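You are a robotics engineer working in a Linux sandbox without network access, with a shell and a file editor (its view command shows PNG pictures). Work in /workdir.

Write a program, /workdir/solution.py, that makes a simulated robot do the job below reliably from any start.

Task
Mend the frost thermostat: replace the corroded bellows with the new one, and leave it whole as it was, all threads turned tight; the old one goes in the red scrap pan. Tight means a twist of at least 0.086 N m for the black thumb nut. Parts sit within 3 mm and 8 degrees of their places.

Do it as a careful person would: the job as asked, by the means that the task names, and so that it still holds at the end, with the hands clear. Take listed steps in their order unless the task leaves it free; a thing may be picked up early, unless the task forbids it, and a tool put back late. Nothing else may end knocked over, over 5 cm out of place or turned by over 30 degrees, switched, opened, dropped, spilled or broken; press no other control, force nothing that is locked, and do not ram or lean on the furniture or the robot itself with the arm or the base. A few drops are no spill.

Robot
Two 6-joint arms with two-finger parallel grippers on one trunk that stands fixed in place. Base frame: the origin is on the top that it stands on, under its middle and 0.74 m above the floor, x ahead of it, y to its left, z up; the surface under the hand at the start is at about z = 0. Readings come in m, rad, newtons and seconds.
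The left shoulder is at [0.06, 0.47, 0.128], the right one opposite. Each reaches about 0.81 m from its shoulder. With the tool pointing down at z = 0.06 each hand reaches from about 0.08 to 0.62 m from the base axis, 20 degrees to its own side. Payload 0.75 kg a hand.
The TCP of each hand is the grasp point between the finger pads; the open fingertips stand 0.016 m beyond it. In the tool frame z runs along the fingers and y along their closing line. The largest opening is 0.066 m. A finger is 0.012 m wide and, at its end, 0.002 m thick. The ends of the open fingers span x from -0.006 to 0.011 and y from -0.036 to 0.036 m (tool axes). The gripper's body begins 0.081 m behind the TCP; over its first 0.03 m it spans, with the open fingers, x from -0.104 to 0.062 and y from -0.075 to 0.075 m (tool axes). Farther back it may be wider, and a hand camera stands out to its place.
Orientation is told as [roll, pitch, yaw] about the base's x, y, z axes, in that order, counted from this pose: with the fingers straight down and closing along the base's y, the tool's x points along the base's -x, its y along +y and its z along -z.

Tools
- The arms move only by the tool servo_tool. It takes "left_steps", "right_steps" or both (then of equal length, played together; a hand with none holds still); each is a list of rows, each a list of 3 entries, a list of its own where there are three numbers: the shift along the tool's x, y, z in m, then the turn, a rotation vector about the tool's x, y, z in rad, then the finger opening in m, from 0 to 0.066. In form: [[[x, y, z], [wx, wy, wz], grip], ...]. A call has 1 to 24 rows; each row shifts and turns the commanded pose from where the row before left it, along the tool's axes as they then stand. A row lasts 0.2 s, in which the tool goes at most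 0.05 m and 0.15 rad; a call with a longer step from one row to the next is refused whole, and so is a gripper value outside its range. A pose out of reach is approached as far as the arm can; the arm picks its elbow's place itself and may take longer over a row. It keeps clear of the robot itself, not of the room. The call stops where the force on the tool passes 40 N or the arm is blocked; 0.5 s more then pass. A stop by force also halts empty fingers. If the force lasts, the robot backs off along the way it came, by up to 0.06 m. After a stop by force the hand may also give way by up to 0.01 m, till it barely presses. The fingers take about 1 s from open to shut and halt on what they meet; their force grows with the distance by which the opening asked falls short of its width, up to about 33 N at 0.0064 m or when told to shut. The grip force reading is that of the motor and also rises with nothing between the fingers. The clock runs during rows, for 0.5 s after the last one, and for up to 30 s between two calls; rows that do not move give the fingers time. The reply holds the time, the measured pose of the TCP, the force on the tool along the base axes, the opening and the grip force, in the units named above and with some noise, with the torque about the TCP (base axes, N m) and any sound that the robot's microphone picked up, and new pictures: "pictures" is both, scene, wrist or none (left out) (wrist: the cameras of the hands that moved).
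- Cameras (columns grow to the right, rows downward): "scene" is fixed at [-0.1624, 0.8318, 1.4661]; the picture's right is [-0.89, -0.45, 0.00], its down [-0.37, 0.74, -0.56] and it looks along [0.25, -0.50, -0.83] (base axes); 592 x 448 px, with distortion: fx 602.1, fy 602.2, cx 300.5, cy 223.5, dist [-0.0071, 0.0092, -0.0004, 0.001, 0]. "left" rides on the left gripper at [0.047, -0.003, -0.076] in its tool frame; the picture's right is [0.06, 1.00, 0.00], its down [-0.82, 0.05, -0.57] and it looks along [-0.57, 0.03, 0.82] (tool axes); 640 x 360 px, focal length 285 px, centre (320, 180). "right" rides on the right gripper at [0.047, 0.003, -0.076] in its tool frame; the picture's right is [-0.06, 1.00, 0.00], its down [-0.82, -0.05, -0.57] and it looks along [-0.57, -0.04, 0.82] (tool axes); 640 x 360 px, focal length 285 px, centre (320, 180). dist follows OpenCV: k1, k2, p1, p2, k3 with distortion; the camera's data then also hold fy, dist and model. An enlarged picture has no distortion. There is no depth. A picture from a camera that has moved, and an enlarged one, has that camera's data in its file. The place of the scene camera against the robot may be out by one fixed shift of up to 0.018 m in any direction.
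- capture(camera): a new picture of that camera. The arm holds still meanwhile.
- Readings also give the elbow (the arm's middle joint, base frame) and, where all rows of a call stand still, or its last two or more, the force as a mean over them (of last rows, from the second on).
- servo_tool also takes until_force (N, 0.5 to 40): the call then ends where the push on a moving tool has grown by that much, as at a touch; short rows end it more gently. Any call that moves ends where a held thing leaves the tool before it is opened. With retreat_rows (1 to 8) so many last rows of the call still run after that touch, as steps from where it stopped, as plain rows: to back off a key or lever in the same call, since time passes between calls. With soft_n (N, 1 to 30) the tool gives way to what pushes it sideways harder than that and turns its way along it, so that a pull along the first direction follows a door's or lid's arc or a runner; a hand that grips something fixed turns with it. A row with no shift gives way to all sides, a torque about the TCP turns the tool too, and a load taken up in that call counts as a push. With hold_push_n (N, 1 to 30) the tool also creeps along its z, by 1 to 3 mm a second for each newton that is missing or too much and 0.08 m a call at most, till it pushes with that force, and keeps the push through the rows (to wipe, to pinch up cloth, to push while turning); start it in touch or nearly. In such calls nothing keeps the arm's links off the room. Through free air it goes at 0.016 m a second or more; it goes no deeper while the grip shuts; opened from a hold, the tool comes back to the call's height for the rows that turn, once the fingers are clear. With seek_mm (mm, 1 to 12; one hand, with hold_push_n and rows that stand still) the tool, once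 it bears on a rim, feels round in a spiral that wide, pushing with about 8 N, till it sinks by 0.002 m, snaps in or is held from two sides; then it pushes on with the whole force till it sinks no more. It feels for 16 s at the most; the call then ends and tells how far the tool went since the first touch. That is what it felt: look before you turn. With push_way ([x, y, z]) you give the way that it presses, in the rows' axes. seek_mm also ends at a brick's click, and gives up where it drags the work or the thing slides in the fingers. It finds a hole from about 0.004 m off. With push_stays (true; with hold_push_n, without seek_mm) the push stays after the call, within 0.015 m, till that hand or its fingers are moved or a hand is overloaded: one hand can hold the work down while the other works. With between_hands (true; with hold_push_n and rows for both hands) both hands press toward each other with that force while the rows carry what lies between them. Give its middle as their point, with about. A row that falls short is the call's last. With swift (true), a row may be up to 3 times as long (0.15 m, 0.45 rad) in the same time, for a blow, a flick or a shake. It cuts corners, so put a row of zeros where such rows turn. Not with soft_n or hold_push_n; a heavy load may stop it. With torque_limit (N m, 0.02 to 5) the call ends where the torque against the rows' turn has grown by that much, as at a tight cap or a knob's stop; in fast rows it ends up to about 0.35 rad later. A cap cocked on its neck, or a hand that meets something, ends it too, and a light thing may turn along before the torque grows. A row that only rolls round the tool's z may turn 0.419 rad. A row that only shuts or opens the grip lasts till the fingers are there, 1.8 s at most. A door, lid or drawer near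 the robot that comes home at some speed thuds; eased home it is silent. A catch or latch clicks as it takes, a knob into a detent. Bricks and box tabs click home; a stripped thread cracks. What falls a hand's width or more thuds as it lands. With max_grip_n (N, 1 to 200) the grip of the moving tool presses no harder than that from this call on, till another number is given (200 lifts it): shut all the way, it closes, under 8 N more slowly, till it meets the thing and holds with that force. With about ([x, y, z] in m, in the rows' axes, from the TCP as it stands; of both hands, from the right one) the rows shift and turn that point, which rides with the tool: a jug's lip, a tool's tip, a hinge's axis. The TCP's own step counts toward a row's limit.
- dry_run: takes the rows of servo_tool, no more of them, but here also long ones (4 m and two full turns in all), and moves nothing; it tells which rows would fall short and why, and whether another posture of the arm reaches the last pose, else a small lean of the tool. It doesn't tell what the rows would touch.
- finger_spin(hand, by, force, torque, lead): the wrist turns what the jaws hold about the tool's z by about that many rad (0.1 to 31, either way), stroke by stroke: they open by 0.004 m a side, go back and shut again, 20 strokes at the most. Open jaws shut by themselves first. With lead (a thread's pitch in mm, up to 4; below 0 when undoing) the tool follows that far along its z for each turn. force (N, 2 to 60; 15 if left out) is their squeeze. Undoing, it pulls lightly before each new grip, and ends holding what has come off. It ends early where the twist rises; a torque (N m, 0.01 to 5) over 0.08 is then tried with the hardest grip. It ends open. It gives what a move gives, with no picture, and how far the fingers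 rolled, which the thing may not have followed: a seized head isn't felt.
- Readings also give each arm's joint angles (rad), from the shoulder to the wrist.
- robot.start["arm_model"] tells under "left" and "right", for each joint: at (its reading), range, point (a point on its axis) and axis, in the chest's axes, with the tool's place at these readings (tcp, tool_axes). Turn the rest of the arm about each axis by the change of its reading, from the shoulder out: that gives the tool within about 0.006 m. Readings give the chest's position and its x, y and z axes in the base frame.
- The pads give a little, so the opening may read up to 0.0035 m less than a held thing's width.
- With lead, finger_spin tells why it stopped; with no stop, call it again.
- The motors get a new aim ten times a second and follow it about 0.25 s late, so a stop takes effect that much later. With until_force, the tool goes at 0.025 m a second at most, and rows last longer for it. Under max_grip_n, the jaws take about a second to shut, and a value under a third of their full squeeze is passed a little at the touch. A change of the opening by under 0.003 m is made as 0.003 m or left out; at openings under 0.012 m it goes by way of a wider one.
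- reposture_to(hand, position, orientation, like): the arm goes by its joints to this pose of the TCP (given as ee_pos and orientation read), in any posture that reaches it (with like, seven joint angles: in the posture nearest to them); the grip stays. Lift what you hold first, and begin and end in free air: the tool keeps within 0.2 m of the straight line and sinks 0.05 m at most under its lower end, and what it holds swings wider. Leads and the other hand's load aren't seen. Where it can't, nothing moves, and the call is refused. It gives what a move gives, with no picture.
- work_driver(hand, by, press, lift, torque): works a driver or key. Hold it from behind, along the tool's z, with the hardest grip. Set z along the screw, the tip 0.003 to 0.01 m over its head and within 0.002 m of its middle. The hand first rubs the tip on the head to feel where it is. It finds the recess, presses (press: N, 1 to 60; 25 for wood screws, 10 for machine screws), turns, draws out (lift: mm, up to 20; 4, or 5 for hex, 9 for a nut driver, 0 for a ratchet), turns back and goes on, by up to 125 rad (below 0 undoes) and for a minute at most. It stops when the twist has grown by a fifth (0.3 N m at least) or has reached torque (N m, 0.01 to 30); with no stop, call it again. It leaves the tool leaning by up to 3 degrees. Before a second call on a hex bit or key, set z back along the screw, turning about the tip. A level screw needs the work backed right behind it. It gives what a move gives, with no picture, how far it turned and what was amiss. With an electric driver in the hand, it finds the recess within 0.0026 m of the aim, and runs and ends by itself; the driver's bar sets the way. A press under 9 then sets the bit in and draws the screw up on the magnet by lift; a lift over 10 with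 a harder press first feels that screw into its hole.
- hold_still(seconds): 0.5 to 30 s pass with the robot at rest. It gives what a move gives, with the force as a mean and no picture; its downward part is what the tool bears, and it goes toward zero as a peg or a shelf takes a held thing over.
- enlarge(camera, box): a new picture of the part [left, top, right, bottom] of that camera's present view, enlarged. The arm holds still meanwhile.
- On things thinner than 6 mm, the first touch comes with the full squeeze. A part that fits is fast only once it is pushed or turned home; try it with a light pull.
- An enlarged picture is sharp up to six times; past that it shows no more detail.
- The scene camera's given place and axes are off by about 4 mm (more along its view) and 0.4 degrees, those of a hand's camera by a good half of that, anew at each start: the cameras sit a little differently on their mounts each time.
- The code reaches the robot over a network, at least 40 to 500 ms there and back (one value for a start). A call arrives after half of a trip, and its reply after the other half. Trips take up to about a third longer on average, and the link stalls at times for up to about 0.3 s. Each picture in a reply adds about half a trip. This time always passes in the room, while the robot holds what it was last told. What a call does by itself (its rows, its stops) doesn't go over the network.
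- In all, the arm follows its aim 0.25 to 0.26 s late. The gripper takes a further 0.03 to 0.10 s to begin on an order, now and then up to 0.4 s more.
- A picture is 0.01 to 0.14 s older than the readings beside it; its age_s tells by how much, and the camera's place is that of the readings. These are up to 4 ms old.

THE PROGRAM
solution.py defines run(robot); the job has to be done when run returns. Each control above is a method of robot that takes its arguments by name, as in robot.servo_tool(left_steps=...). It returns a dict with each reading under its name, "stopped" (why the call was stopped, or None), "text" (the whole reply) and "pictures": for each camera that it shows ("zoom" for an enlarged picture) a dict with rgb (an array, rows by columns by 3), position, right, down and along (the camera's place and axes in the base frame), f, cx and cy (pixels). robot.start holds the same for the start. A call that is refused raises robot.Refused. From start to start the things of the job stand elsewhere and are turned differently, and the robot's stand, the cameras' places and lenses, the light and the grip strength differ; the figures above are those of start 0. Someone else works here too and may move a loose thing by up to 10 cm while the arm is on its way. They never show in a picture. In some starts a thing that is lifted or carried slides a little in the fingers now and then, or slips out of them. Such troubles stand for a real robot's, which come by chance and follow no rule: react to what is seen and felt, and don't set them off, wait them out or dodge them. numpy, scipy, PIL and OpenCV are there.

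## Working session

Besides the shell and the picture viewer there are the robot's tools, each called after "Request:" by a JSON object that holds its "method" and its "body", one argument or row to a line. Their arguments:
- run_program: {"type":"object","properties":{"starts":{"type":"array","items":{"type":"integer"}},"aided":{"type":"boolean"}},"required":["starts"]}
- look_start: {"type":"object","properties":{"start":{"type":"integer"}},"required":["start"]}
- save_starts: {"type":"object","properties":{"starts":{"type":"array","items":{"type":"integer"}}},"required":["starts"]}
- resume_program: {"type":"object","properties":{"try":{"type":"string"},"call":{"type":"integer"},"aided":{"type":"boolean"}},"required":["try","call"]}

Start 0 reads:
t: 0.0
left_ee_pos: [0.345, 0.0816, 0.2112]
left_orientation: [0.01, 0.007, -0.002]
left_contact_force: [0.2, -0.5, 0.0]
left_torque: [-0.02, -0.02, 0.0]
left_gripper_width: 0.0661
left_grip_force: 0.1
left_joint angles: [0.937, 0.463, 0.0, 0.972, 0.0, 1.719, 0.935]
left_elbow: [0.1708, 0.319, 0.37]
right_ee_pos: [0.3124, -0.1667, 0.2648]
right_orientation: [-0.006, 0.009, 0.002]
right_contact_force: [0.4, -0.1, -0.4]
right_torque: [-0.01, 0.04, 0.02]
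right_gripper_width: 0.0661
right_grip_force: 0.1
right_joint angles: [0.874, 0.138, 0.0, 1.274, 0.003, 1.74, 0.874]
right_elbow: [0.1241, -0.393, 0.417]
chest position: [-0.0, -0.0, 0.128]
chest axes: [[1.0, 0.0, 0.0], [0.0, 1.0, 0.0], [0.0, 0.0, 1.0]]
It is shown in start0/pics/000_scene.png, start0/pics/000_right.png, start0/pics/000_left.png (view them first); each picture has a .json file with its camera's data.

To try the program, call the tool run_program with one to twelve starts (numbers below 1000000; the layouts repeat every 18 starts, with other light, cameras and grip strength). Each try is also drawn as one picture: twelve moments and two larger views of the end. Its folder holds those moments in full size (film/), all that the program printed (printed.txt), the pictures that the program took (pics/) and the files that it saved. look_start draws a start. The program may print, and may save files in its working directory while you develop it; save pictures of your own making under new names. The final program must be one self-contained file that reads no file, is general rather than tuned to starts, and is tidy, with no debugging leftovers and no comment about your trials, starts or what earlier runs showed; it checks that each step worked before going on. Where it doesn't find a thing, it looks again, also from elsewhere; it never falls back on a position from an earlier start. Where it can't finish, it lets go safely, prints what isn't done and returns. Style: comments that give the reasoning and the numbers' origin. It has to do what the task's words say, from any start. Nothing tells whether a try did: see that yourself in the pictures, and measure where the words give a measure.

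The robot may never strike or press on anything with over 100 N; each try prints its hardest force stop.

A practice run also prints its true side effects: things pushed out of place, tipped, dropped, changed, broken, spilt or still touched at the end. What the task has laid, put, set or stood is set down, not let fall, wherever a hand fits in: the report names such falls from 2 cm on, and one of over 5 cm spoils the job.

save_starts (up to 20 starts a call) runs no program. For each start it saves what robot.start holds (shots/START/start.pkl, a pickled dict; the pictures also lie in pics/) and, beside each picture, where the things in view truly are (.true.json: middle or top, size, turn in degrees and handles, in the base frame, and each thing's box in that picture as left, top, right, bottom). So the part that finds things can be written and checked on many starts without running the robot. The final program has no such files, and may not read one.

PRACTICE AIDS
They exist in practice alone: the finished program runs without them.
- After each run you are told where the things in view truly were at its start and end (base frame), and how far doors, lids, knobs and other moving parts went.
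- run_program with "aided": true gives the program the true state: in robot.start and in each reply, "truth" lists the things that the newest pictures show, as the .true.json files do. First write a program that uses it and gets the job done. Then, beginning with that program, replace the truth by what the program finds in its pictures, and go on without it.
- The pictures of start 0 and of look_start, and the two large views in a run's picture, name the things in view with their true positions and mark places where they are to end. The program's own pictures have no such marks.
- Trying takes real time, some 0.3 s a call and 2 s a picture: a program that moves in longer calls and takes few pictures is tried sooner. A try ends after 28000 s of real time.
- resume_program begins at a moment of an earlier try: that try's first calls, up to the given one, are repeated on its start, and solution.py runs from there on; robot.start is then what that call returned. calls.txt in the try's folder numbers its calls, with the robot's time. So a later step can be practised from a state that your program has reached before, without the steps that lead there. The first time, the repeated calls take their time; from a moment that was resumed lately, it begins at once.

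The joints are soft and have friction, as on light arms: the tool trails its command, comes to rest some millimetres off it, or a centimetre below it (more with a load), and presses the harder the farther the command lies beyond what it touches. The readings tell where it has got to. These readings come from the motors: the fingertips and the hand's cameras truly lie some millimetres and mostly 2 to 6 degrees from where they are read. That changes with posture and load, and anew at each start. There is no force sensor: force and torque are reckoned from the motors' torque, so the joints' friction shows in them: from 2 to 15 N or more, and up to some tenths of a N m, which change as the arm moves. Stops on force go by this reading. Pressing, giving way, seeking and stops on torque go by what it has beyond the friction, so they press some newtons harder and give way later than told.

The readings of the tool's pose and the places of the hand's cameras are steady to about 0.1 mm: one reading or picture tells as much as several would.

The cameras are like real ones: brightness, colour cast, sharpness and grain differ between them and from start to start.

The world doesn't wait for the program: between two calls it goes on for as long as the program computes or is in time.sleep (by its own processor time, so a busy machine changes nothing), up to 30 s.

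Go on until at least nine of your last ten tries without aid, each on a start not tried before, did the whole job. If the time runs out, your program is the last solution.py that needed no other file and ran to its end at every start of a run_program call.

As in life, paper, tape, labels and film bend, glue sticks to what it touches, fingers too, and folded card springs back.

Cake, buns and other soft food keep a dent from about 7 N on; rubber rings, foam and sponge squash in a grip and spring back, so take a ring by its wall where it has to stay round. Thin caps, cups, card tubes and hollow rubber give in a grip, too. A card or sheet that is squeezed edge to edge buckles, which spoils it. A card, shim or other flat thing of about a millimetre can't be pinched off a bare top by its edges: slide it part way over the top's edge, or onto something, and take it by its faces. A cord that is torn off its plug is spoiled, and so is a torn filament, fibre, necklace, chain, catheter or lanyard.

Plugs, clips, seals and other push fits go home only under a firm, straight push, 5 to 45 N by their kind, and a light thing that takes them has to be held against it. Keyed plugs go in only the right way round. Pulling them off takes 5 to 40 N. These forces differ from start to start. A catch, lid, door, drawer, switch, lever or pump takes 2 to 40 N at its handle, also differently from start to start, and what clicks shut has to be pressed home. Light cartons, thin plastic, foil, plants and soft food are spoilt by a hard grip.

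```bash
cd /workdir; ls -laR . | head -50; cat start0/pics/*.json; nproc; free -g; python3 -c "import sys,numpy,scipy,cv2,PIL;print(sys.version,numpy.__version__,scipy.__version__,cv2.__version__)"
```

```text
.:
total 16
drwxr-xr-x  4 agent agent 4096 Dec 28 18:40 .
drwxr-xr-x 22 root  root  4096 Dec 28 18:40 ..
drwxr-xr-x  2 agent agent 4096 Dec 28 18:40 pics
drwxr-xr-x  3 agent agent 4096 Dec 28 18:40 start0

./pics:
total 8
drwxr-xr-x 2 agent agent 4096 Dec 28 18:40 .
drwxr-xr-x 4 agent agent 4096 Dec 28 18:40 ..

./start0:
total 12
drwxr-xr-x 3 agent agent 4096 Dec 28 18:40 .
drwxr-xr-x 4 agent agent 4096 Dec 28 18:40 ..
drwxr-xr-x 2 agent agent 4096 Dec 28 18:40 pics

./start0/pics:
total 940
drwxr-xr-x 2 agent agent   4096 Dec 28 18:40 .
drwxr-xr-x 3 agent agent   4096 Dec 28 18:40 ..
-rw-r--r-- 1 agent agent    196 Jan  1  1970 000_left.json
-rw-r--r-- 1 agent agent 229925 Jan  1  1970 000_left.png
-rw-r--r-- 1 agent agent    199 Jan  1  1970 000_right.json
-rw-r--r-- 1 agent agent 270597 Jan  1  1970 000_right.png
-rw-r--r-- 1 agent agent    278 Jan  1  1970 000_scene.json
-rw-r--r-- 1 agent agent 430721 Jan  1  1970 000_scene.png
{"position": [0.2991, 0.0792, 0.287], "right": [-0.0598, 0.9981, 0.0107], "down": [0.8223, 0.0432, 0.5675], "along": [0.566, 0.0427, -0.8233], "f": 285.3, "cx": 320.0, "cy": 180.0, "age_s": 0.106}{"position": [0.2657, -0.1627, 0.3412], "right": [0.0577, 0.9984, -0.006], "down": [0.823, -0.0442, 0.5663], "along": [0.5651, -0.0377, -0.8242], "f": 285.3, "cx": 320.0, "cy": 180.0, "age_s": 0.096}{"position": [-0.1624, 0.8318, 1.4661], "right": [-0.8939, -0.4482, 0.0], "down": [-0.3714, 0.7408, -0.5597], "along": [0.2509, -0.5004, -0.8287], "f": 602.1, "cx": 300.5, "cy": 223.5, "fy": 602.2, "dist": [-0.0071, 0.0092, -0.0004, 0.001, 0], "model":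 "radial", "age_s": 0.103}2
               total        used        free      shared  buff/cache   available
Mem:               3           0           3           0           0           3
Swap:              0           0           0
3.13.15 (main, Aug  5 2026, 12:25:43) [GCC 15.3.0] 2.3.5 1.16.1 4.12.0
```

View /workdir/start0/pics/000_scene.png

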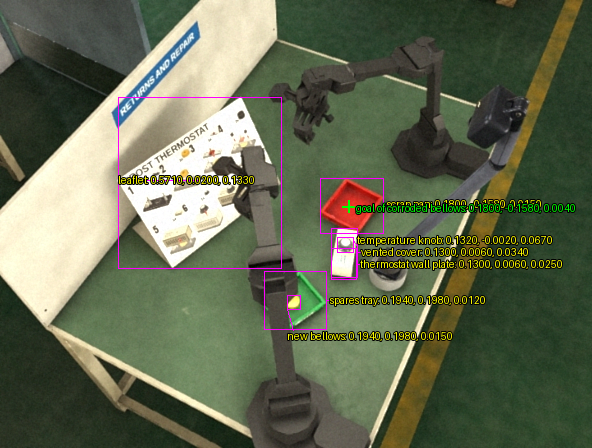

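View /workdir/start0/pics/000_right.png

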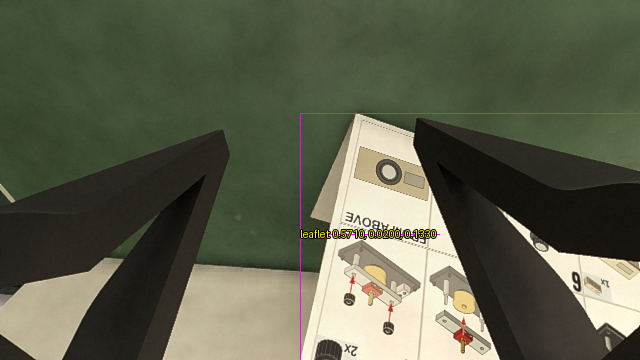

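View /workdir/start0/pics/000_left.png

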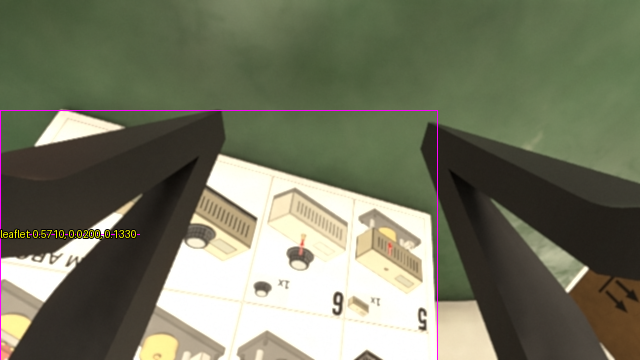

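Request:
{"method": "save_starts", "body": {
  "starts": [0,1,2,3,4,5,6,7,8,9,10,11,12,13,14,15,16,17]
}}

```text
shots/0: start.pkl, pics/000_scene.true.json, pics/000_right.true.json, pics/000_left.true.json
shots/1: start.pkl, pics/000_scene.true.json, pics/000_right.true.json, pics/000_left.true.json
shots/2: start.pkl, pics/000_scene.true.json, pics/000_right.true.json, pics/000_left.true.json
shots/3: start.pkl, pics/000_scene.true.json, pics/000_right.true.json, pics/000_left.true.json
shots/4: start.pkl, pics/000_scene.true.json, pics/000_right.true.json, pics/000_left.true.json
shots/5: start.pkl, pics/000_scene.true.json, pics/000_right.true.json, pics/000_left.true.json
shots/6: start.pkl, pics/000_scene.true.json, pics/000_right.true.json, pics/000_left.true.json
shots/7: start.pkl, pics/000_scene.true.json, pics/000_right.true.json, pics/000_left.true.json
shots/8: start.pkl, pics/000_scene.true.json, pics/000_right.true.json, pics/000_left.true.json
shots/9: start.pkl, pics/000_scene.true.json, pics/000_right.true.json, pics/000_left.true.json
shots/10: start.pkl, pics/000_scene.true.json, pics/000_right.true.json, pics/000_left.true.json
shots/11: start.pkl, pics/000_scene.true.json, pics/000_right.true.json, pics/000_left.true.json
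shots/12: start.pkl, pics/000_scene.true.json, pics/000_right.true.json, pics/000_left.true.json
shots/13: start.pkl, pics/000_scene.true.json, pics/000_right.true.json, pics/000_left.true.json
shots/14: start.pkl, pics/000_scene.true.json, pics/000_right.true.json, pics/000_left.true.json
shots/15: start.pkl, pics/000_scene.true.json, pics/000_right.true.json, pics/000_left.true.json
shots/16: start.pkl, pics/000_scene.true.json, pics/000_right.true.json, pics/000_left.true.json
shots/17: start.pkl, pics/000_scene.true.json, pics/000_right.true.json, pics/000_left.true.json
```

Request:
{"method": "look_start", "body": {
  "start": 1
}}

```text
t: 0.0
left_ee_pos: [0.2898, -0.0073, 0.2098]
left_orientation: [0.014, 0.007, -0.002]
left_contact_force: [-0.2, 0.5, -0.9]
left_torque: [-0.06, -0.01, 0.02]
left_gripper_width: 0.066
left_grip_force: 0.1
left_joint angles: [1.122, 0.789, 0.0, 0.4, 0.0, 1.97, 1.121]
left_elbow: [0.1709, 0.24, 0.297]
right_ee_pos: [0.3368, -0.4445, 0.2758]
right_orientation: [-0.002, 0.007, 0.002]
right_contact_force: [-0.3, -0.3, 0.2]
right_torque: [0.01, 0.02, 0.02]
right_gripper_width: 0.066
right_grip_force: 0.1
right_joint angles: [0.093, -0.255, 0.0, 1.684, 0.0, 1.719, 0.089]
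right_elbow: [0.0422, -0.4721, 0.4331]
chest position: [-0.0, 0.0001, 0.128]
chest axes: [[1.0, 0.0, 0.0], [0.0, 1.0, 0.0], [0.0, 0.0, 1.0]]
pictures: runs/002_start1/pics/000_scene.png, runs/002_start1/pics/000_right.png, runs/002_start1/pics/000_left.png
```

```bash
cd /workdir; cat shots/0/pics/000_scene.true.json; echo; python3 -c "
import pickle,json
s=pickle.load(open('shots/0/start.pkl','rb'))
for k,v in s.items():
    if k=='pictures':
        for c,p in v.items(): print(c,{a:(b.shape if a=='rgb' else b) for a,b in p.items()})
    else: print(k,repr(v))
"
python3 -c "
from PIL import Image
W=Image.new('RGB',(592*3,448*3))
for j in range(2):
  for i in range(9):
    W.paste(Image.open(f'/workdir/shots/{i+9*j}/pics/000_scene.png'),((i%3)*592,(i//3)*448))
  W.save(f'/tmp/m{j}.png')
"
```

```text
{"time_s": 0.0, "things": [{"name": "thermostat wall plate", "centre": [0.13, 0.006, 0.025], "size": [0.124, 0.056, 0.049], "yaw": -73.0, "tilt": 0, "foot_top_z": [0.0, 0.049], "box": [331, 248, 356, 279]}, {"name": "new bellows", "centre": [0.194, 0.198, 0.015], "size": [0.038, 0.038, 0.021], "yaw": -117.0, "tilt": 0, "foot_top_z": [0.004, 0.025], "box": [287, 295, 300, 309]}, {"name": "vented cover", "centre": [0.13, 0.006, 0.034], "size": [0.124, 0.056, 0.047], "yaw": -73.0, "tilt": 0, "foot_top_z": [0.01, 0.057], "box": [331, 228, 357, 277]}, {"name": "temperature knob", "centre": [0.132, -0.002, 0.067], "size": [0.044, 0.044, 0.019], "yaw": -73.0, "tilt": 0, "foot_top_z": [0.058, 0.077], "box": [337, 237, 353, 252]}, {"name": "red scrap pan", "top": [0.18, -0.158, 0.004], "size": [0.128, 0.108], "yaw": 83.0}, {"name": "leaflet", "centre": [0.571, 0.02, 0.133], "size": [0.42, 0.193, 0.265], "yaw": -109.0, "tilt": 0, "foot_top_z": [0.0, 0.265], "box": [118, 97, 281, 268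]}, {"name": "spares tray", "centre": [0.194, 0.198, 0.012], "size": [0.13, 0.11, 0.024], "yaw": -117.0, "tilt": 0, "foot_top_z": [0.0, 0.024], "box": [264, 271, 326, 329]}, {"name": "scrap pan", "centre": [0.18, -0.158, 0.015], "size": [0.14, 0.12, 0.03], "yaw": 83.0, "tilt": 0, "foot_top_z": [0.0, 0.03], "box": [320, 178, 383, 233]}]}
stopped None
text 't: 0.0\nleft_ee_pos: [0.345, 0.0816, 0.2112]\nleft_orientation: [0.01, 0.007, -0.002]\nleft_contact_force: [0.2, -0.5, 0.0]\nleft_torque: [-0.02, -0.02, 0.0]\nleft_gripper_width: 0.0661\nleft_grip_force: 0.1\nleft_joint angles: [0.937, 0.463, 0.0, 0.972, 0.0, 1.719, 0.935]\nleft_elbow: [0.1708, 0.319, 0.37]\nright_ee_pos: [0.3124, -0.1667, 0.2648]\nright_orientation: [-0.006, 0.009, 0.002]\nright_contact_force: [0.4, -0.1, -0.4]\nright_torque: [-0.01, 0.04, 0.02]\nright_gripper_width: 0.0661\nright_grip_force: 0.1\nright_joint angles: [0.874, 0.138, 0.0, 1.274, 0.003, 1.74, 0.874]\nright_elbow: [0.1241, -0.393, 0.417]\nchest position: [-0.0, -0.0, 0.128]\nchest axes: [[1.0, 0.0, 0.0], [0.0, 1.0, 0.0], [0.0, 0.0, 1.0]]'
t 0.0
left_ee_pos [0.345, 0.0816, 0.2112]
left_orientation [0.01, 0.007, -0.002]
left_contact_force [0.2, -0.5, 0.0]
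left_torque [-0.02, -0.02, 0.0]
left_gripper_width 0.0661
left_grip_force 0.1
left_joint angles [0.937, 0.463, 0.0, 0.972, 0.0, 1.719, 0.935]
left_elbow [0.1708, 0.319, 0.37]
right_ee_pos [0.3124, -0.1667, 0.2648]
right_orientation [-0.006, 0.009, 0.002]
right_contact_force [0.4, -0.1, -0.4]
right_torque [-0.01, 0.04, 0.02]
right_gripper_width 0.0661
right_grip_force 0.1
right_joint angles [0.874, 0.138, 0.0, 1.274, 0.003, 1.74, 0.874]
right_elbow [0.1241, -0.393, 0.417]
chest position [-0.0, -0.0, 0.128]
chest axes [[1.0, 0.0, 0.0], [0.0, 1.0, 0.0], [0.0, 0.0, 1.0]]
scene {'position': array([-0.1624,  0.8318,  1.4661]), 'right': array([-0.8939, -0.4482,  0.    ]), 'down': array([-0.3714,  0.7408, -0.5597]), 'along': array([ 0.2509, -0.5004, -0.8287]), 'f': 602.1, 'cx': 300.5, 'cy': 223.5, 'fy': 602.2, 'dist': array([-0.0071,  0.0092, -0.0004,  0.001 ,  0.    ]), 'model': 'radial', 'age_s': 0.103, 'rgb': (448, 592, 3)}
right {'position': array([ 0.2657, -0.1627,  0.3412]), 'right': array([ 0.0577,  0.9984, -0.006 ]), 'down': array([ 0.823 , -0.0442,  0.5663]), 'along': array([ 0.5651, -0.0377, -0.8242]), 'f': 285.3, 'cx': 320.0, 'cy': 180.0, 'age_s': 0.096, 'rgb': (360, 640, 3)}
left {'position': array([0.2991, 0.0792, 0.287 ]), 'right': array([-0.0598,  0.9981,  0.0107]), 'down': array([0.8223, 0.0432, 0.5675]), 'along': array([ 0.566 ,  0.0427, -0.8233]), 'f': 285.3, 'cx': 320.0, 'cy': 180.0, 'age_s': 0.106, 'rgb': (360, 640, 3)}
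arm_model {'left': {'at': [0.93777, 0.46181, 0.00017, 0.97285, 0.00087, 1.72002, 0.93619], 'range': [[-3.05433, 3.05433], [-1.81514, 1.22173], [0.0, 0.0], [0.03491, 3.10669], [-3.05433, 3.05433], [-1.8326, 2.19911], [-3.05433, 3.05433]], 'point': [[0.06, 0.47, -0.048], [0.06, 0.47, 0.0], [0.06, 0.47, 0.0], [0.1706, 0.3192, 0.2421], [0.2878, 0.1595, 0.2692], [0.3465, 0.0796, 0.2828], [0.3456, 0.0806, 0.178]], 'axis': [[0.0, 0.0, -1.0], [0.8063, 0.5916, 0.0], [0.0, 0.0, 0.0], [0.8063, 0.5916, 0.0], [-0.5861, 0.7988, -0.1357], [0.8063, 0.5915, -0.0008], [0.0084, -0.01, 0.9999]], 'slides': [False, False, False, False, False, False, False], 'tcp': [0.3449, 0.0816, 0.0831], 'tool_axes': [[-1.0, 0.001, 0.0076], [0.001, 1.0, 0.01], [-0.0076, 0.01, -0.9999]]}, 'right': {'at': [0.87493, 0.13823, 0.0, 1.27374, 0.00384, 1.74009, 0.87371], 'range': [[-3.05433, 3.05433], [-1.81514, 1.22173], [0.0, 0.0], [0.03491, 3.10669], [-3.05433, 3.05433], [-1.8326, 2.19911], [-3.05433, 3.05433]], 'point': [[0.06, -0.47, -0.048], [0.06, -0.47, 0.0], [0.06, -0.47, 0.0], [0.1243, -0.393, 0.289], [0.2509, -0.2414, 0.3206], [0.3142, -0.1657, 0.3364], [0.3132, -0.1662, 0.2317]], 'axis': [[0.0, 0.0, 1.0], [-0.7675, 0.6411, 0.0], [0.0, 0.0, 0.0], [-0.7675, 0.6411, 0.0], [0.633, 0.7578, 0.1582], [-0.7679, 0.6406, 0.0039], [-0.0097, -0.0055, -0.9999]], 'slides': [False, False, False, False, False, False, False], 'tcp': [0.3124, -0.1668, 0.1367], 'tool_axes': [[-1.0, -0.0009, 0.0089], [-0.001, 1.0, -0.0055], [-0.0089, -0.0055, -0.9999]]}}
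```

View /tmp/m0.png

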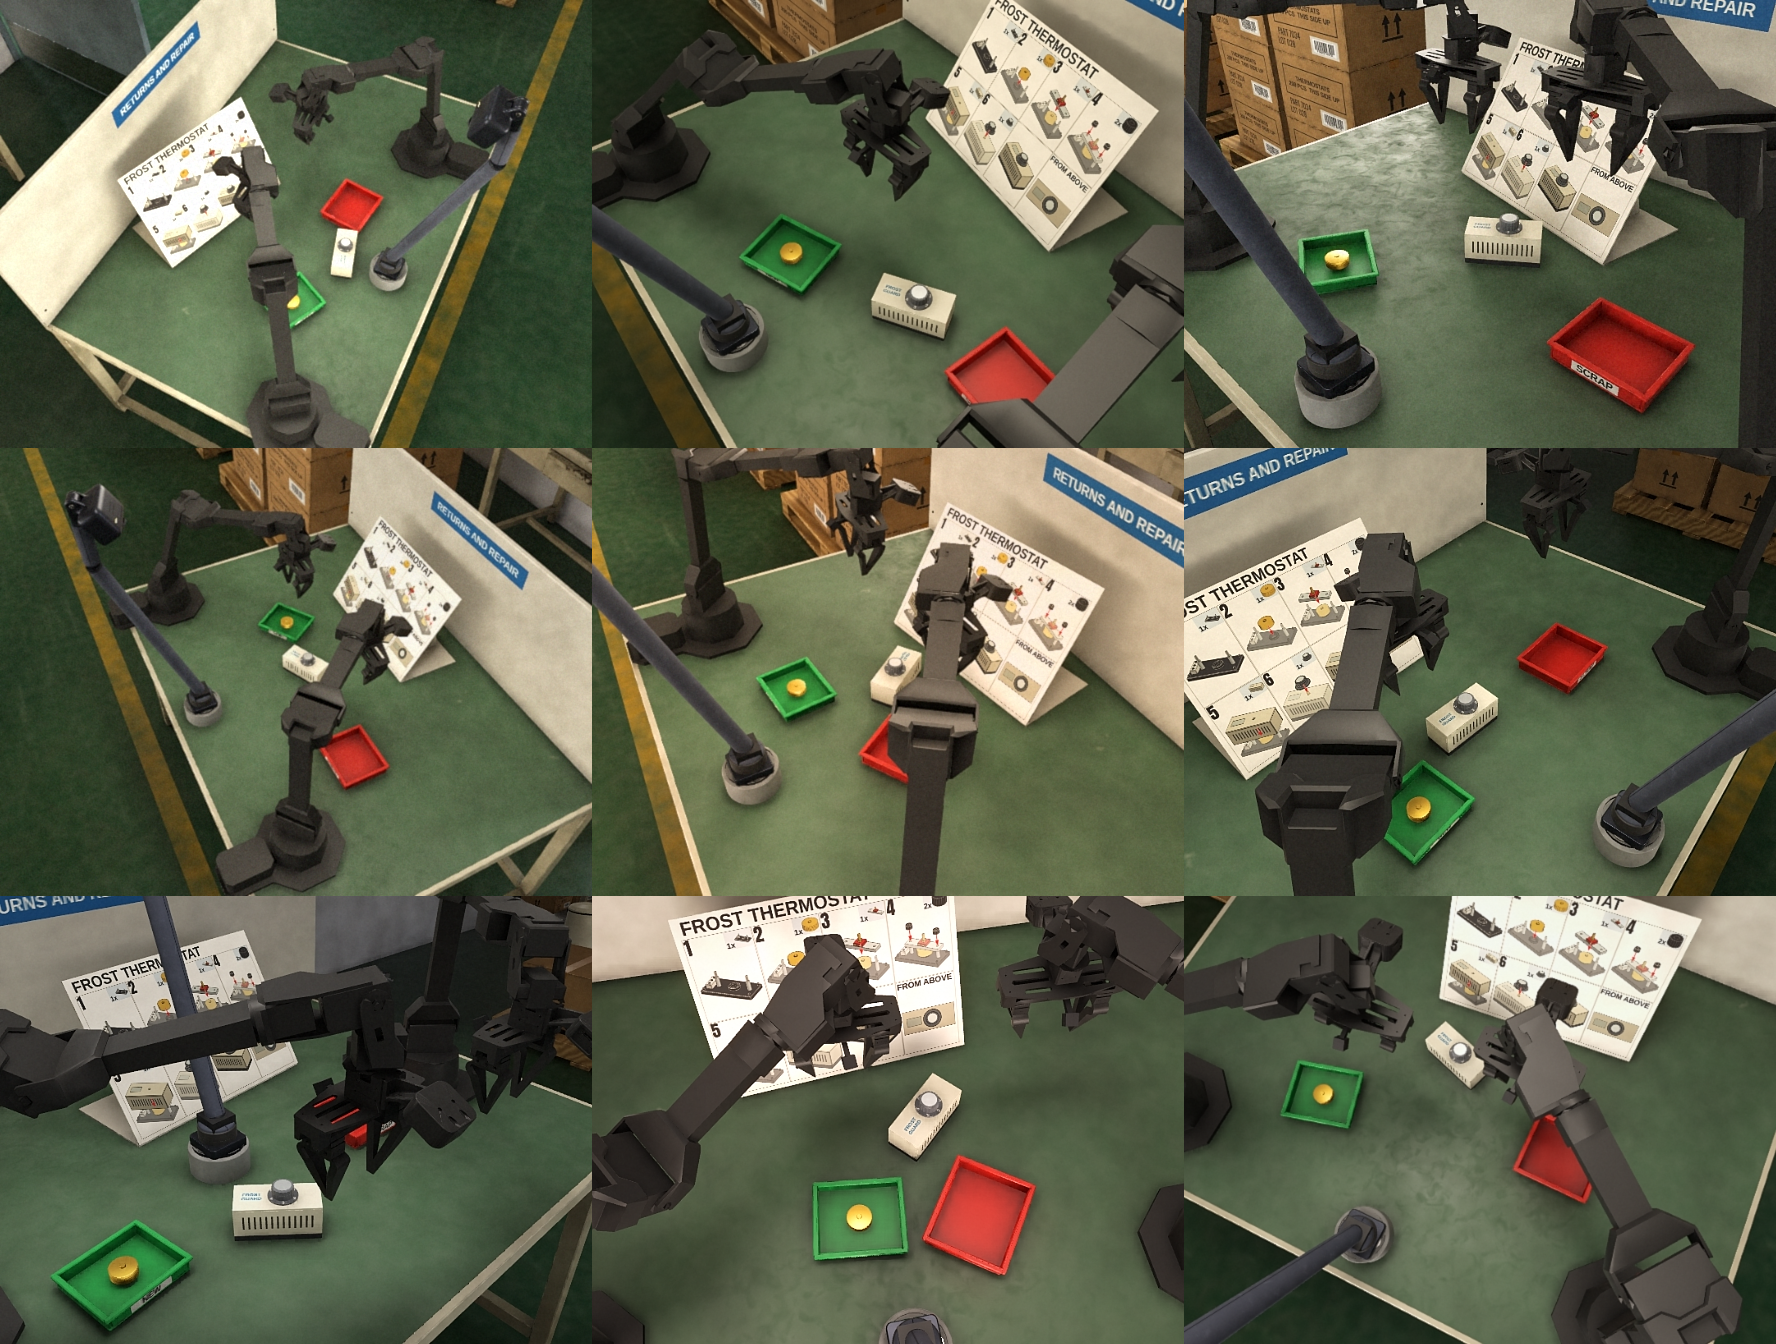

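View /tmp/m1.png

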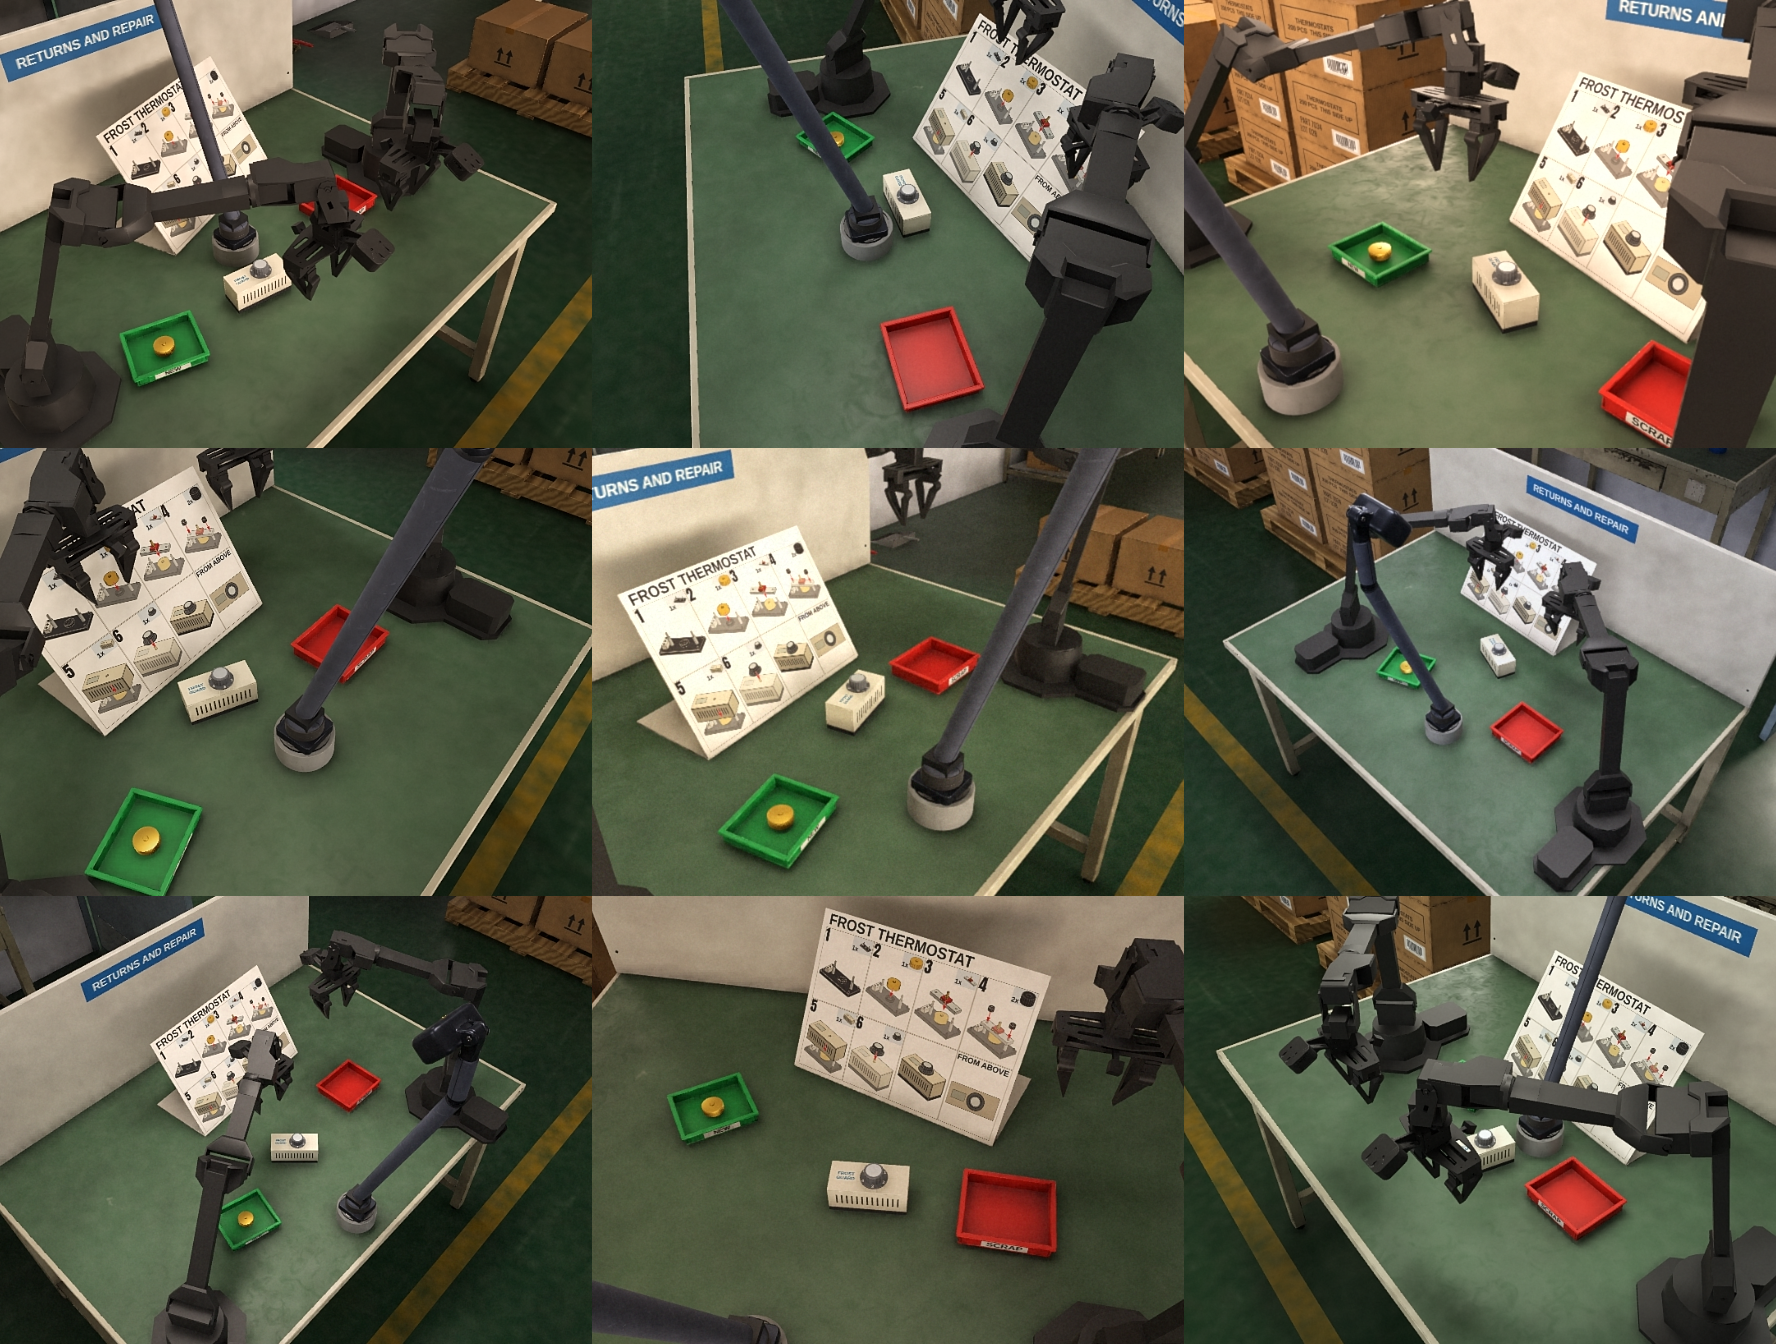

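```bash
cd /workdir; python3 -c "
import pickle,json,numpy as np
for i in range(18):
    s=pickle.load(open(f'shots/{i}/start.pkl','rb'))
    T={}
    for c in ['scene','left','right']:
        for t in json.load(open(f'shots/{i}/pics/000_{c}.true.json'))['things']: T[t['name']]=t
    print(i,'L',s['left_ee_pos'],s['left_orientation'],'R',s['right_ee_pos'],'cam',s['pictures']['scene']['position'],s['pictures']['scene']['f'], 'sh',s['arm_model']['left']['point'][1],s['arm_model']['right']['point'][1],s['chest position'])
    for n in ['thermostat wall plate','temperature knob','new bellows','spares tray','scrap pan','leaflet']:
        t=T.get(n)
        if t: print('    ',n,t['centre'],t['size'],t['yaw'])
    print('    ',[n for n in T if n not in ['thermostat wall plate','temperature knob','new bellows','spares tray','scrap pan','leaflet','vented cover','red scrap pan']])
"

```

```text
0 L [0.345, 0.0816, 0.2112] [0.01, 0.007, -0.002] R [0.3124, -0.1667, 0.2648] cam [-0.1624  0.8318  1.4661] 602.1 sh [0.06, 0.47, 0.0] [0.06, -0.47, 0.0] [-0.0, -0.0, 0.128]
     thermostat wall plate [0.13, 0.006, 0.025] [0.124, 0.056, 0.049] -73.0
     temperature knob [0.132, -0.002, 0.067] [0.044, 0.044, 0.019] -73.0
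     new bellows [0.194, 0.198, 0.015] [0.038, 0.038, 0.021] -117.0
     spares tray [0.194, 0.198, 0.012] [0.13, 0.11, 0.024] -117.0
     scrap pan [0.18, -0.158, 0.015] [0.14, 0.12, 0.03] 83.0
     leaflet [0.571, 0.02, 0.133] [0.42, 0.193, 0.265] -109.0
     []
1 L [0.2898, -0.0073, 0.2098] [0.014, 0.007, -0.002] R [0.3368, -0.4445, 0.2758] cam [-0.0837 -0.5221  0.8694] 602.1 sh [0.06, 0.47, 0.0] [0.06, -0.47, 0.0] [-0.0, 0.0001, 0.128]
     thermostat wall plate [0.259, -0.13, 0.025] [0.124, 0.056, 0.049] -57.0
     temperature knob [0.263, -0.136, 0.067] [0.044, 0.044, 0.019] -57.0
     new bellows [0.159, 0.094, 0.015] [0.038, 0.038, 0.021] -69.0
     spares tray [0.159, 0.094, 0.012] [0.13, 0.11, 0.024] -69.0
     scrap pan [0.29, -0.32, 0.015] [0.14, 0.12, 0.03] -90.0
     leaflet [0.656, 0.024, 0.133] [0.42, 0.193, 0.265] -97.0
     []
2 L [0.3822, 0.1704, 0.2115] [0.009, 0.009, 0.0] R [0.335, -0.1155, 0.2515] cam [-0.2673 -0.4726  0.5742] 586.9 sh [0.06, 0.47, 0.0] [0.06, -0.47, 0.0] [-0.0, 0.0001, 0.1278]
     thermostat wall plate [0.369, 0.053, 0.025] [0.124, 0.056, 0.049] -54.0
     temperature knob [0.374, 0.046, 0.067] [0.044, 0.044, 0.019] -54.0
     new bellows [0.159, 0.23, 0.015] [0.038, 0.038, 0.021] -121.0
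     spares tray [0.159, 0.23, 0.012] [0.13, 0.11, 0.024] -121.0
     scrap pan [0.29, -0.22, 0.015] [0.14, 0.12, 0.03] -90.0
     leaflet [0.595, 0.099, 0.133] [0.42, 0.193, 0.265] -102.0
     []
3 L [0.3367, 0.111, 0.2466] [0.011, 0.007, -0.001] R [0.3489, -0.2302, 0.234] cam [-0.2115 -1.0351  1.336 ] 602.1 sh [0.06, 0.47, 0.0] [0.06, -0.47, 0.0] [-0.0001, -0.0, 0.1278]
     thermostat wall plate [0.317, 0.005, 0.025] [0.124, 0.056, 0.049] -64.0
     temperature knob [0.321, -0.002, 0.067] [0.044, 0.044, 0.019] -64.0
     new bellows [0.353, 0.205, 0.015] [0.038, 0.038, 0.021] -57.0
     spares tray [0.353, 0.205, 0.012] [0.13, 0.11, 0.024] -57.0
     scrap pan [0.29, -0.32, 0.015] [0.14, 0.12, 0.03] -90.0
     leaflet [0.643, 0.056, 0.133] [0.42, 0.193, 0.265] -91.0
     []
4 L [0.307, 0.1769, 0.2794] [0.007, 0.005, -0.002] R [0.3466, -0.072, 0.21] cam [-0.08   -0.7056  0.8907] 602.1 sh [0.06, 0.47, 0.0] [0.06, -0.47, 0.0] [0.0001, 0.0001, 0.1279]
     thermostat wall plate [0.346, 0.098, 0.025] [0.124, 0.056, 0.049] -144.0
     temperature knob [0.339, 0.093, 0.067] [0.044, 0.044, 0.019] -144.0
     new bellows [0.152, 0.178, 0.015] [0.038, 0.038, 0.021] -85.0
     spares tray [0.152, 0.178, 0.012] [0.13, 0.11, 0.024] -85.0
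     scrap pan [0.28, -0.08, 0.015] [0.14, 0.12, 0.03] 122.0
     leaflet [0.573, 0.102, 0.133] [0.42, 0.193, 0.265] -80.0
     []
5 L [0.3444, 0.0849, 0.2102] [0.012, 0.009, -0.002] R [0.3304, -0.257, 0.2771] cam [-0.0702  0.4523  0.7538] 513.0 sh [0.06, 0.47, 0.0] [0.06, -0.47, 0.0] [-0.0, -0.0001, 0.1279]
     thermostat wall plate [0.334, -0.006, 0.025] [0.124, 0.056, 0.049] -96.0
     temperature knob [0.334, -0.014, 0.067] [0.044, 0.044, 0.019] -96.0
     new bellows [0.274, 0.172, 0.015] [0.038, 0.038, 0.021] -91.0
     spares tray [0.274, 0.172, 0.012] [0.13, 0.11, 0.024] -91.0
     scrap pan [0.29, -0.27, 0.015] [0.14, 0.12, 0.03] -90.0
     leaflet [0.633, 0.096, 0.133] [0.42, 0.193, 0.265] -93.0
     []
6 L [0.3684, 0.1992, 0.2114] [0.01, 0.009, 0.0] R [0.3482, -0.0633, 0.2098] cam [ 0.6788 -0.4485  0.6038] 602.1 sh [0.06, 0.47, 0.0] [0.06, -0.47, 0.0] [-0.0001, -0.0001, 0.1281]
     thermostat wall plate [0.177, -0.027, 0.025] [0.124, 0.056, 0.049] 50.0
     temperature knob [0.182, -0.021, 0.067] [0.044, 0.044, 0.019] 50.0
     new bellows [0.116, -0.241, 0.015] [0.038, 0.038, 0.021] 99.0
     spares tray [0.116, -0.241, 0.012] [0.13, 0.11, 0.024] 99.0
     scrap pan [0.06, 0.27, 0.015] [0.14, 0.12, 0.03] 90.0
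     []
7 L [0.3527, 0.0376, 0.2099] [0.012, 0.009, -0.002] R [0.3415, -0.2409, 0.2428] cam [-0.092   0.0511  0.9015] 602.1 sh [0.06, 0.47, 0.0] [0.06, -0.47, 0.0] [-0.0001, 0.0001, 0.1281]
     thermostat wall plate [0.341, -0.087, 0.025] [0.124, 0.056, 0.049] -46.0
     temperature knob [0.346, -0.092, 0.067] [0.044, 0.044, 0.019] -46.0
     new bellows [0.198, 0.044, 0.015] [0.038, 0.038, 0.021] -96.0
     spares tray [0.198, 0.044, 0.012] [0.13, 0.11, 0.024] -96.0
     scrap pan [0.17, -0.135, 0.015] [0.14, 0.12, 0.03] 146.0
     leaflet [0.559, 0.028, 0.133] [0.42, 0.193, 0.265] -85.0
     []
8 L [0.2784, 0.0823, 0.2738] [0.012, 0.007, -0.002] R [0.3134, -0.1636, 0.2382] cam [ 0.0703 -0.2046  0.9214] 476.7 sh [0.06, 0.47, 0.0] [0.06, -0.47, 0.0] [-0.0001, 0.0001, 0.1279]
     thermostat wall plate [0.387, -0.002, 0.025] [0.124, 0.056, 0.049] -109.0
     temperature knob [0.385, -0.009, 0.067] [0.044, 0.044, 0.019] -109.0
     new bellows [0.203, 0.208, 0.015] [0.038, 0.038, 0.021] -76.0
     spares tray [0.203, 0.208, 0.012] [0.13, 0.11, 0.024] -76.0
     scrap pan [0.29, -0.27, 0.015] [0.14, 0.12, 0.03] -90.0
     leaflet [0.613, -0.101, 0.133] [0.42, 0.193, 0.265] -85.0
     []
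9 L [0.3353, 0.1152, 0.2599] [0.012, 0.009, -0.002] R [0.3381, -0.1046, 0.2112] cam [ 0.7674 -0.6175  0.8986] 602.1 sh [0.06, 0.47, 0.0] [0.06, -0.47, 0.0] [0.0001, -0.0001, 0.128]
     thermostat wall plate [0.125, -0.053, 0.025] [0.124, 0.056, 0.049] 77.0
     temperature knob [0.127, -0.045, 0.067] [0.044, 0.044, 0.019] 77.0
     new bellows [0.107, -0.276, 0.015] [0.038, 0.038, 0.021] 69.0
     spares tray [0.107, -0.276, 0.012] [0.13, 0.11, 0.024] 69.0
     scrap pan [0.06, 0.27, 0.015] [0.14, 0.12, 0.03] 90.0
     []
10 L [0.2785, 0.0824, 0.3248] [0.011, 0.003, 0.0] R [0.3251, -0.1406, 0.2117] cam [-0.1097 -0.5903  0.7954] 503.3 sh [0.06, 0.47, 0.0] [0.06, -0.47, 0.0] [-0.0003, 0.0, 0.128]
     thermostat wall plate [0.093, 0.049, 0.025] [0.124, 0.056, 0.049] -87.0
     temperature knob [0.093, 0.042, 0.067] [0.044, 0.044, 0.019] -87.0
     new bellows [-0.006, 0.287, 0.015] [0.038, 0.038, 0.021] -57.0
     scrap pan [0.04, -0.27, 0.015] [0.14, 0.12, 0.03] -90.0
     leaflet [0.32, 0.082, 0.133] [0.42, 0.193, 0.265] -74.0
     []
11 L [0.2899, 0.004, 0.2095] [0.014, 0.007, -0.001] R [0.33, -0.3729, 0.2972] cam [-0.255  -0.5617  0.5775] 602.1 sh [0.06, 0.47, 0.0] [0.06, -0.47, 0.0] [-0.0, -0.0001, 0.1279]
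     thermostat wall plate [0.303, -0.076, 0.025] [0.124, 0.056, 0.049] -116.0
     temperature knob [0.299, -0.083, 0.067] [0.044, 0.044, 0.019] -116.0
     new bellows [0.255, 0.163, 0.015] [0.038, 0.038, 0.021] -92.0
     spares tray [0.255, 0.163, 0.012] [0.13, 0.11, 0.024] -92.0
     scrap pan [0.29, -0.37, 0.015] [0.14, 0.12, 0.03] -90.0
     leaflet [0.551, -0.139, 0.133] [0.42, 0.193, 0.265] -103.0
     []
12 L [0.3478, 0.0684, 0.2109] [0.013, 0.007, -0.002] R [0.3617, -0.2567, 0.2127] cam [-0.3083  0.3825  0.7641] 529.1 sh [0.06, 0.47, 0.0] [0.06, -0.47, 0.0] [0.0001, -0.0, 0.128]
     thermostat wall plate [0.176, 0.023, 0.025] [0.124, 0.056, 0.049] -116.0
     temperature knob [0.173, 0.016, 0.067] [0.044, 0.044, 0.019] -116.0
     new bellows [0.068, 0.279, 0.015] [0.038, 0.038, 0.021] -67.0
     spares tray [0.068, 0.279, 0.012] [0.13, 0.11, 0.024] -67.0
     scrap pan [0.09, -0.22, 0.015] [0.14, 0.12, 0.03] -90.0
     leaflet [0.379, -0.003, 0.133] [0.42, 0.193, 0.265] -88.0
     []
13 L [0.3967, 0.4696, 0.2903] [0.002, 0.01, 0.0] R [0.3581, -0.3858, 0.294] cam [-0.3709  0.5812  0.6608] 602.1 sh [0.06, 0.47, 0.0] [0.06, -0.47, 0.0] [-0.0001, 0.0, 0.1281]
     thermostat wall plate [0.26, -0.099, 0.025] [0.124, 0.056, 0.049] -76.0
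     temperature knob [0.262, -0.107, 0.067] [0.044, 0.044, 0.019] -76.0
     new bellows [0.159, 0.18, 0.015] [0.038, 0.038, 0.021] -76.0
     scrap pan [0.24, -0.32, 0.015] [0.14, 0.12, 0.03] -90.0
     leaflet [0.477, -0.041, 0.133] [0.42, 0.193, 0.265] -85.0
     []
14 L [0.3226, 0.1471, 0.2542] [0.009, 0.007, -0.001] R [0.3304, -0.126, 0.2114] cam [-0.6569 -0.7878  1.2674] 602.1 sh [0.06, 0.47, 0.0] [0.06, -0.47, 0.0] [0.0001, 0.0001, 0.1281]
     thermostat wall plate [0.287, 0.075, 0.025] [0.124, 0.056, 0.049] -112.0
     temperature knob [0.284, 0.067, 0.067] [0.044, 0.044, 0.019] -112.0
     new bellows [0.076, 0.241, 0.015] [0.038, 0.038, 0.021] -69.0
     spares tray [0.076, 0.241, 0.012] [0.13, 0.11, 0.024] -69.0
     scrap pan [0.14, -0.17, 0.015] [0.14, 0.12, 0.03] -90.0
     leaflet [0.529, 0.179, 0.133] [0.42, 0.193, 0.265] -92.0
     []
15 L [0.2901, -0.0033, 0.2103] [0.014, 0.005, 0.0] R [0.3484, -0.3058, 0.2866] cam [-0.4228  0.6702  1.3392] 602.1 sh [0.06, 0.47, 0.0] [0.06, -0.47, 0.0] [-0.0001, 0.0002, 0.1281]
     thermostat wall plate [0.244, -0.035, 0.025] [0.124, 0.056, 0.049] -137.0
     temperature knob [0.238, -0.041, 0.067] [0.044, 0.044, 0.019] -137.0
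     new bellows [0.19, 0.2, 0.015] [0.038, 0.038, 0.021] -105.0
     spares tray [0.19, 0.2, 0.012] [0.13, 0.11, 0.024] -105.0
     scrap pan [0.29, -0.32, 0.015] [0.14, 0.12, 0.03] -90.0
     leaflet [0.58, -0.111, 0.133] [0.42, 0.193, 0.265] -85.0
     []
16 L [0.3964, 0.4705, 0.2418] [0.0, 0.009, -0.001] R [0.3517, -0.3995, 0.2463] cam [-0.2505 -0.2362  0.8282] 602.1 sh [0.06, 0.47, 0.0] [0.06, -0.47, 0.0] [-0.0001, -0.0, 0.128]
     thermostat wall plate [0.289, -0.1, 0.025] [0.124, 0.056, 0.049] -85.0
     temperature knob [0.289, -0.108, 0.067] [0.044, 0.044, 0.019] -85.0
     new bellows [0.422, 0.217, 0.015] [0.038, 0.038, 0.021] -54.0
     spares tray [0.422, 0.217, 0.012] [0.13, 0.11, 0.024] -54.0
     scrap pan [0.29, -0.32, 0.015] [0.14, 0.12, 0.03] -90.0
     leaflet [0.589, -0.123, 0.133] [0.42, 0.193, 0.265] -109.0
     []
17 L [0.3267, 0.1367, 0.2116] [0.009, 0.007, 0.0] R [0.3249, -0.141, 0.2115] cam [0.6533 0.6718 0.9029] 602.1 sh [0.06, 0.47, 0.0] [0.06, -0.47, 0.0] [-0.0002, 0.0002, 0.128]
     thermostat wall plate [0.137, -0.024, 0.025] [0.124, 0.056, 0.049] 168.0
     temperature knob [0.129, -0.022, 0.067] [0.044, 0.044, 0.019] 168.0
     spares tray [0.019, -0.232, 0.012] [0.13, 0.11, 0.024] 104.0
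     scrap pan [0.06, 0.17, 0.015] [0.14, 0.12, 0.03] 90.0
     []
```

```bash
cd /workdir; cat > solution.py <<'E'
import numpy as np
from PIL import Image
def run(robot):
    print([m for m in dir(robot) if not m.startswith('_')])
    boxes=[[200,10,470,260]]
    for x in (205,270,335,395):
        pass
    boxes+= [[215,30,295,120],[270,45,350,135],[320,55,400,145],[375,70,455,160],[200,100,280,190],[245,110,325,200],[295,125,375,215],[345,140,425,240],[225,245,330,330]]
    for i,b in enumerate(boxes):
        r=robot.enlarge(camera='scene',box=b)
        p=r['pictures']['zoom']
        print(r['text'], {k:v for k,v in p.items() if k!='rgb'}, p['rgb'].shape)
E
```

```text
(no output)
```

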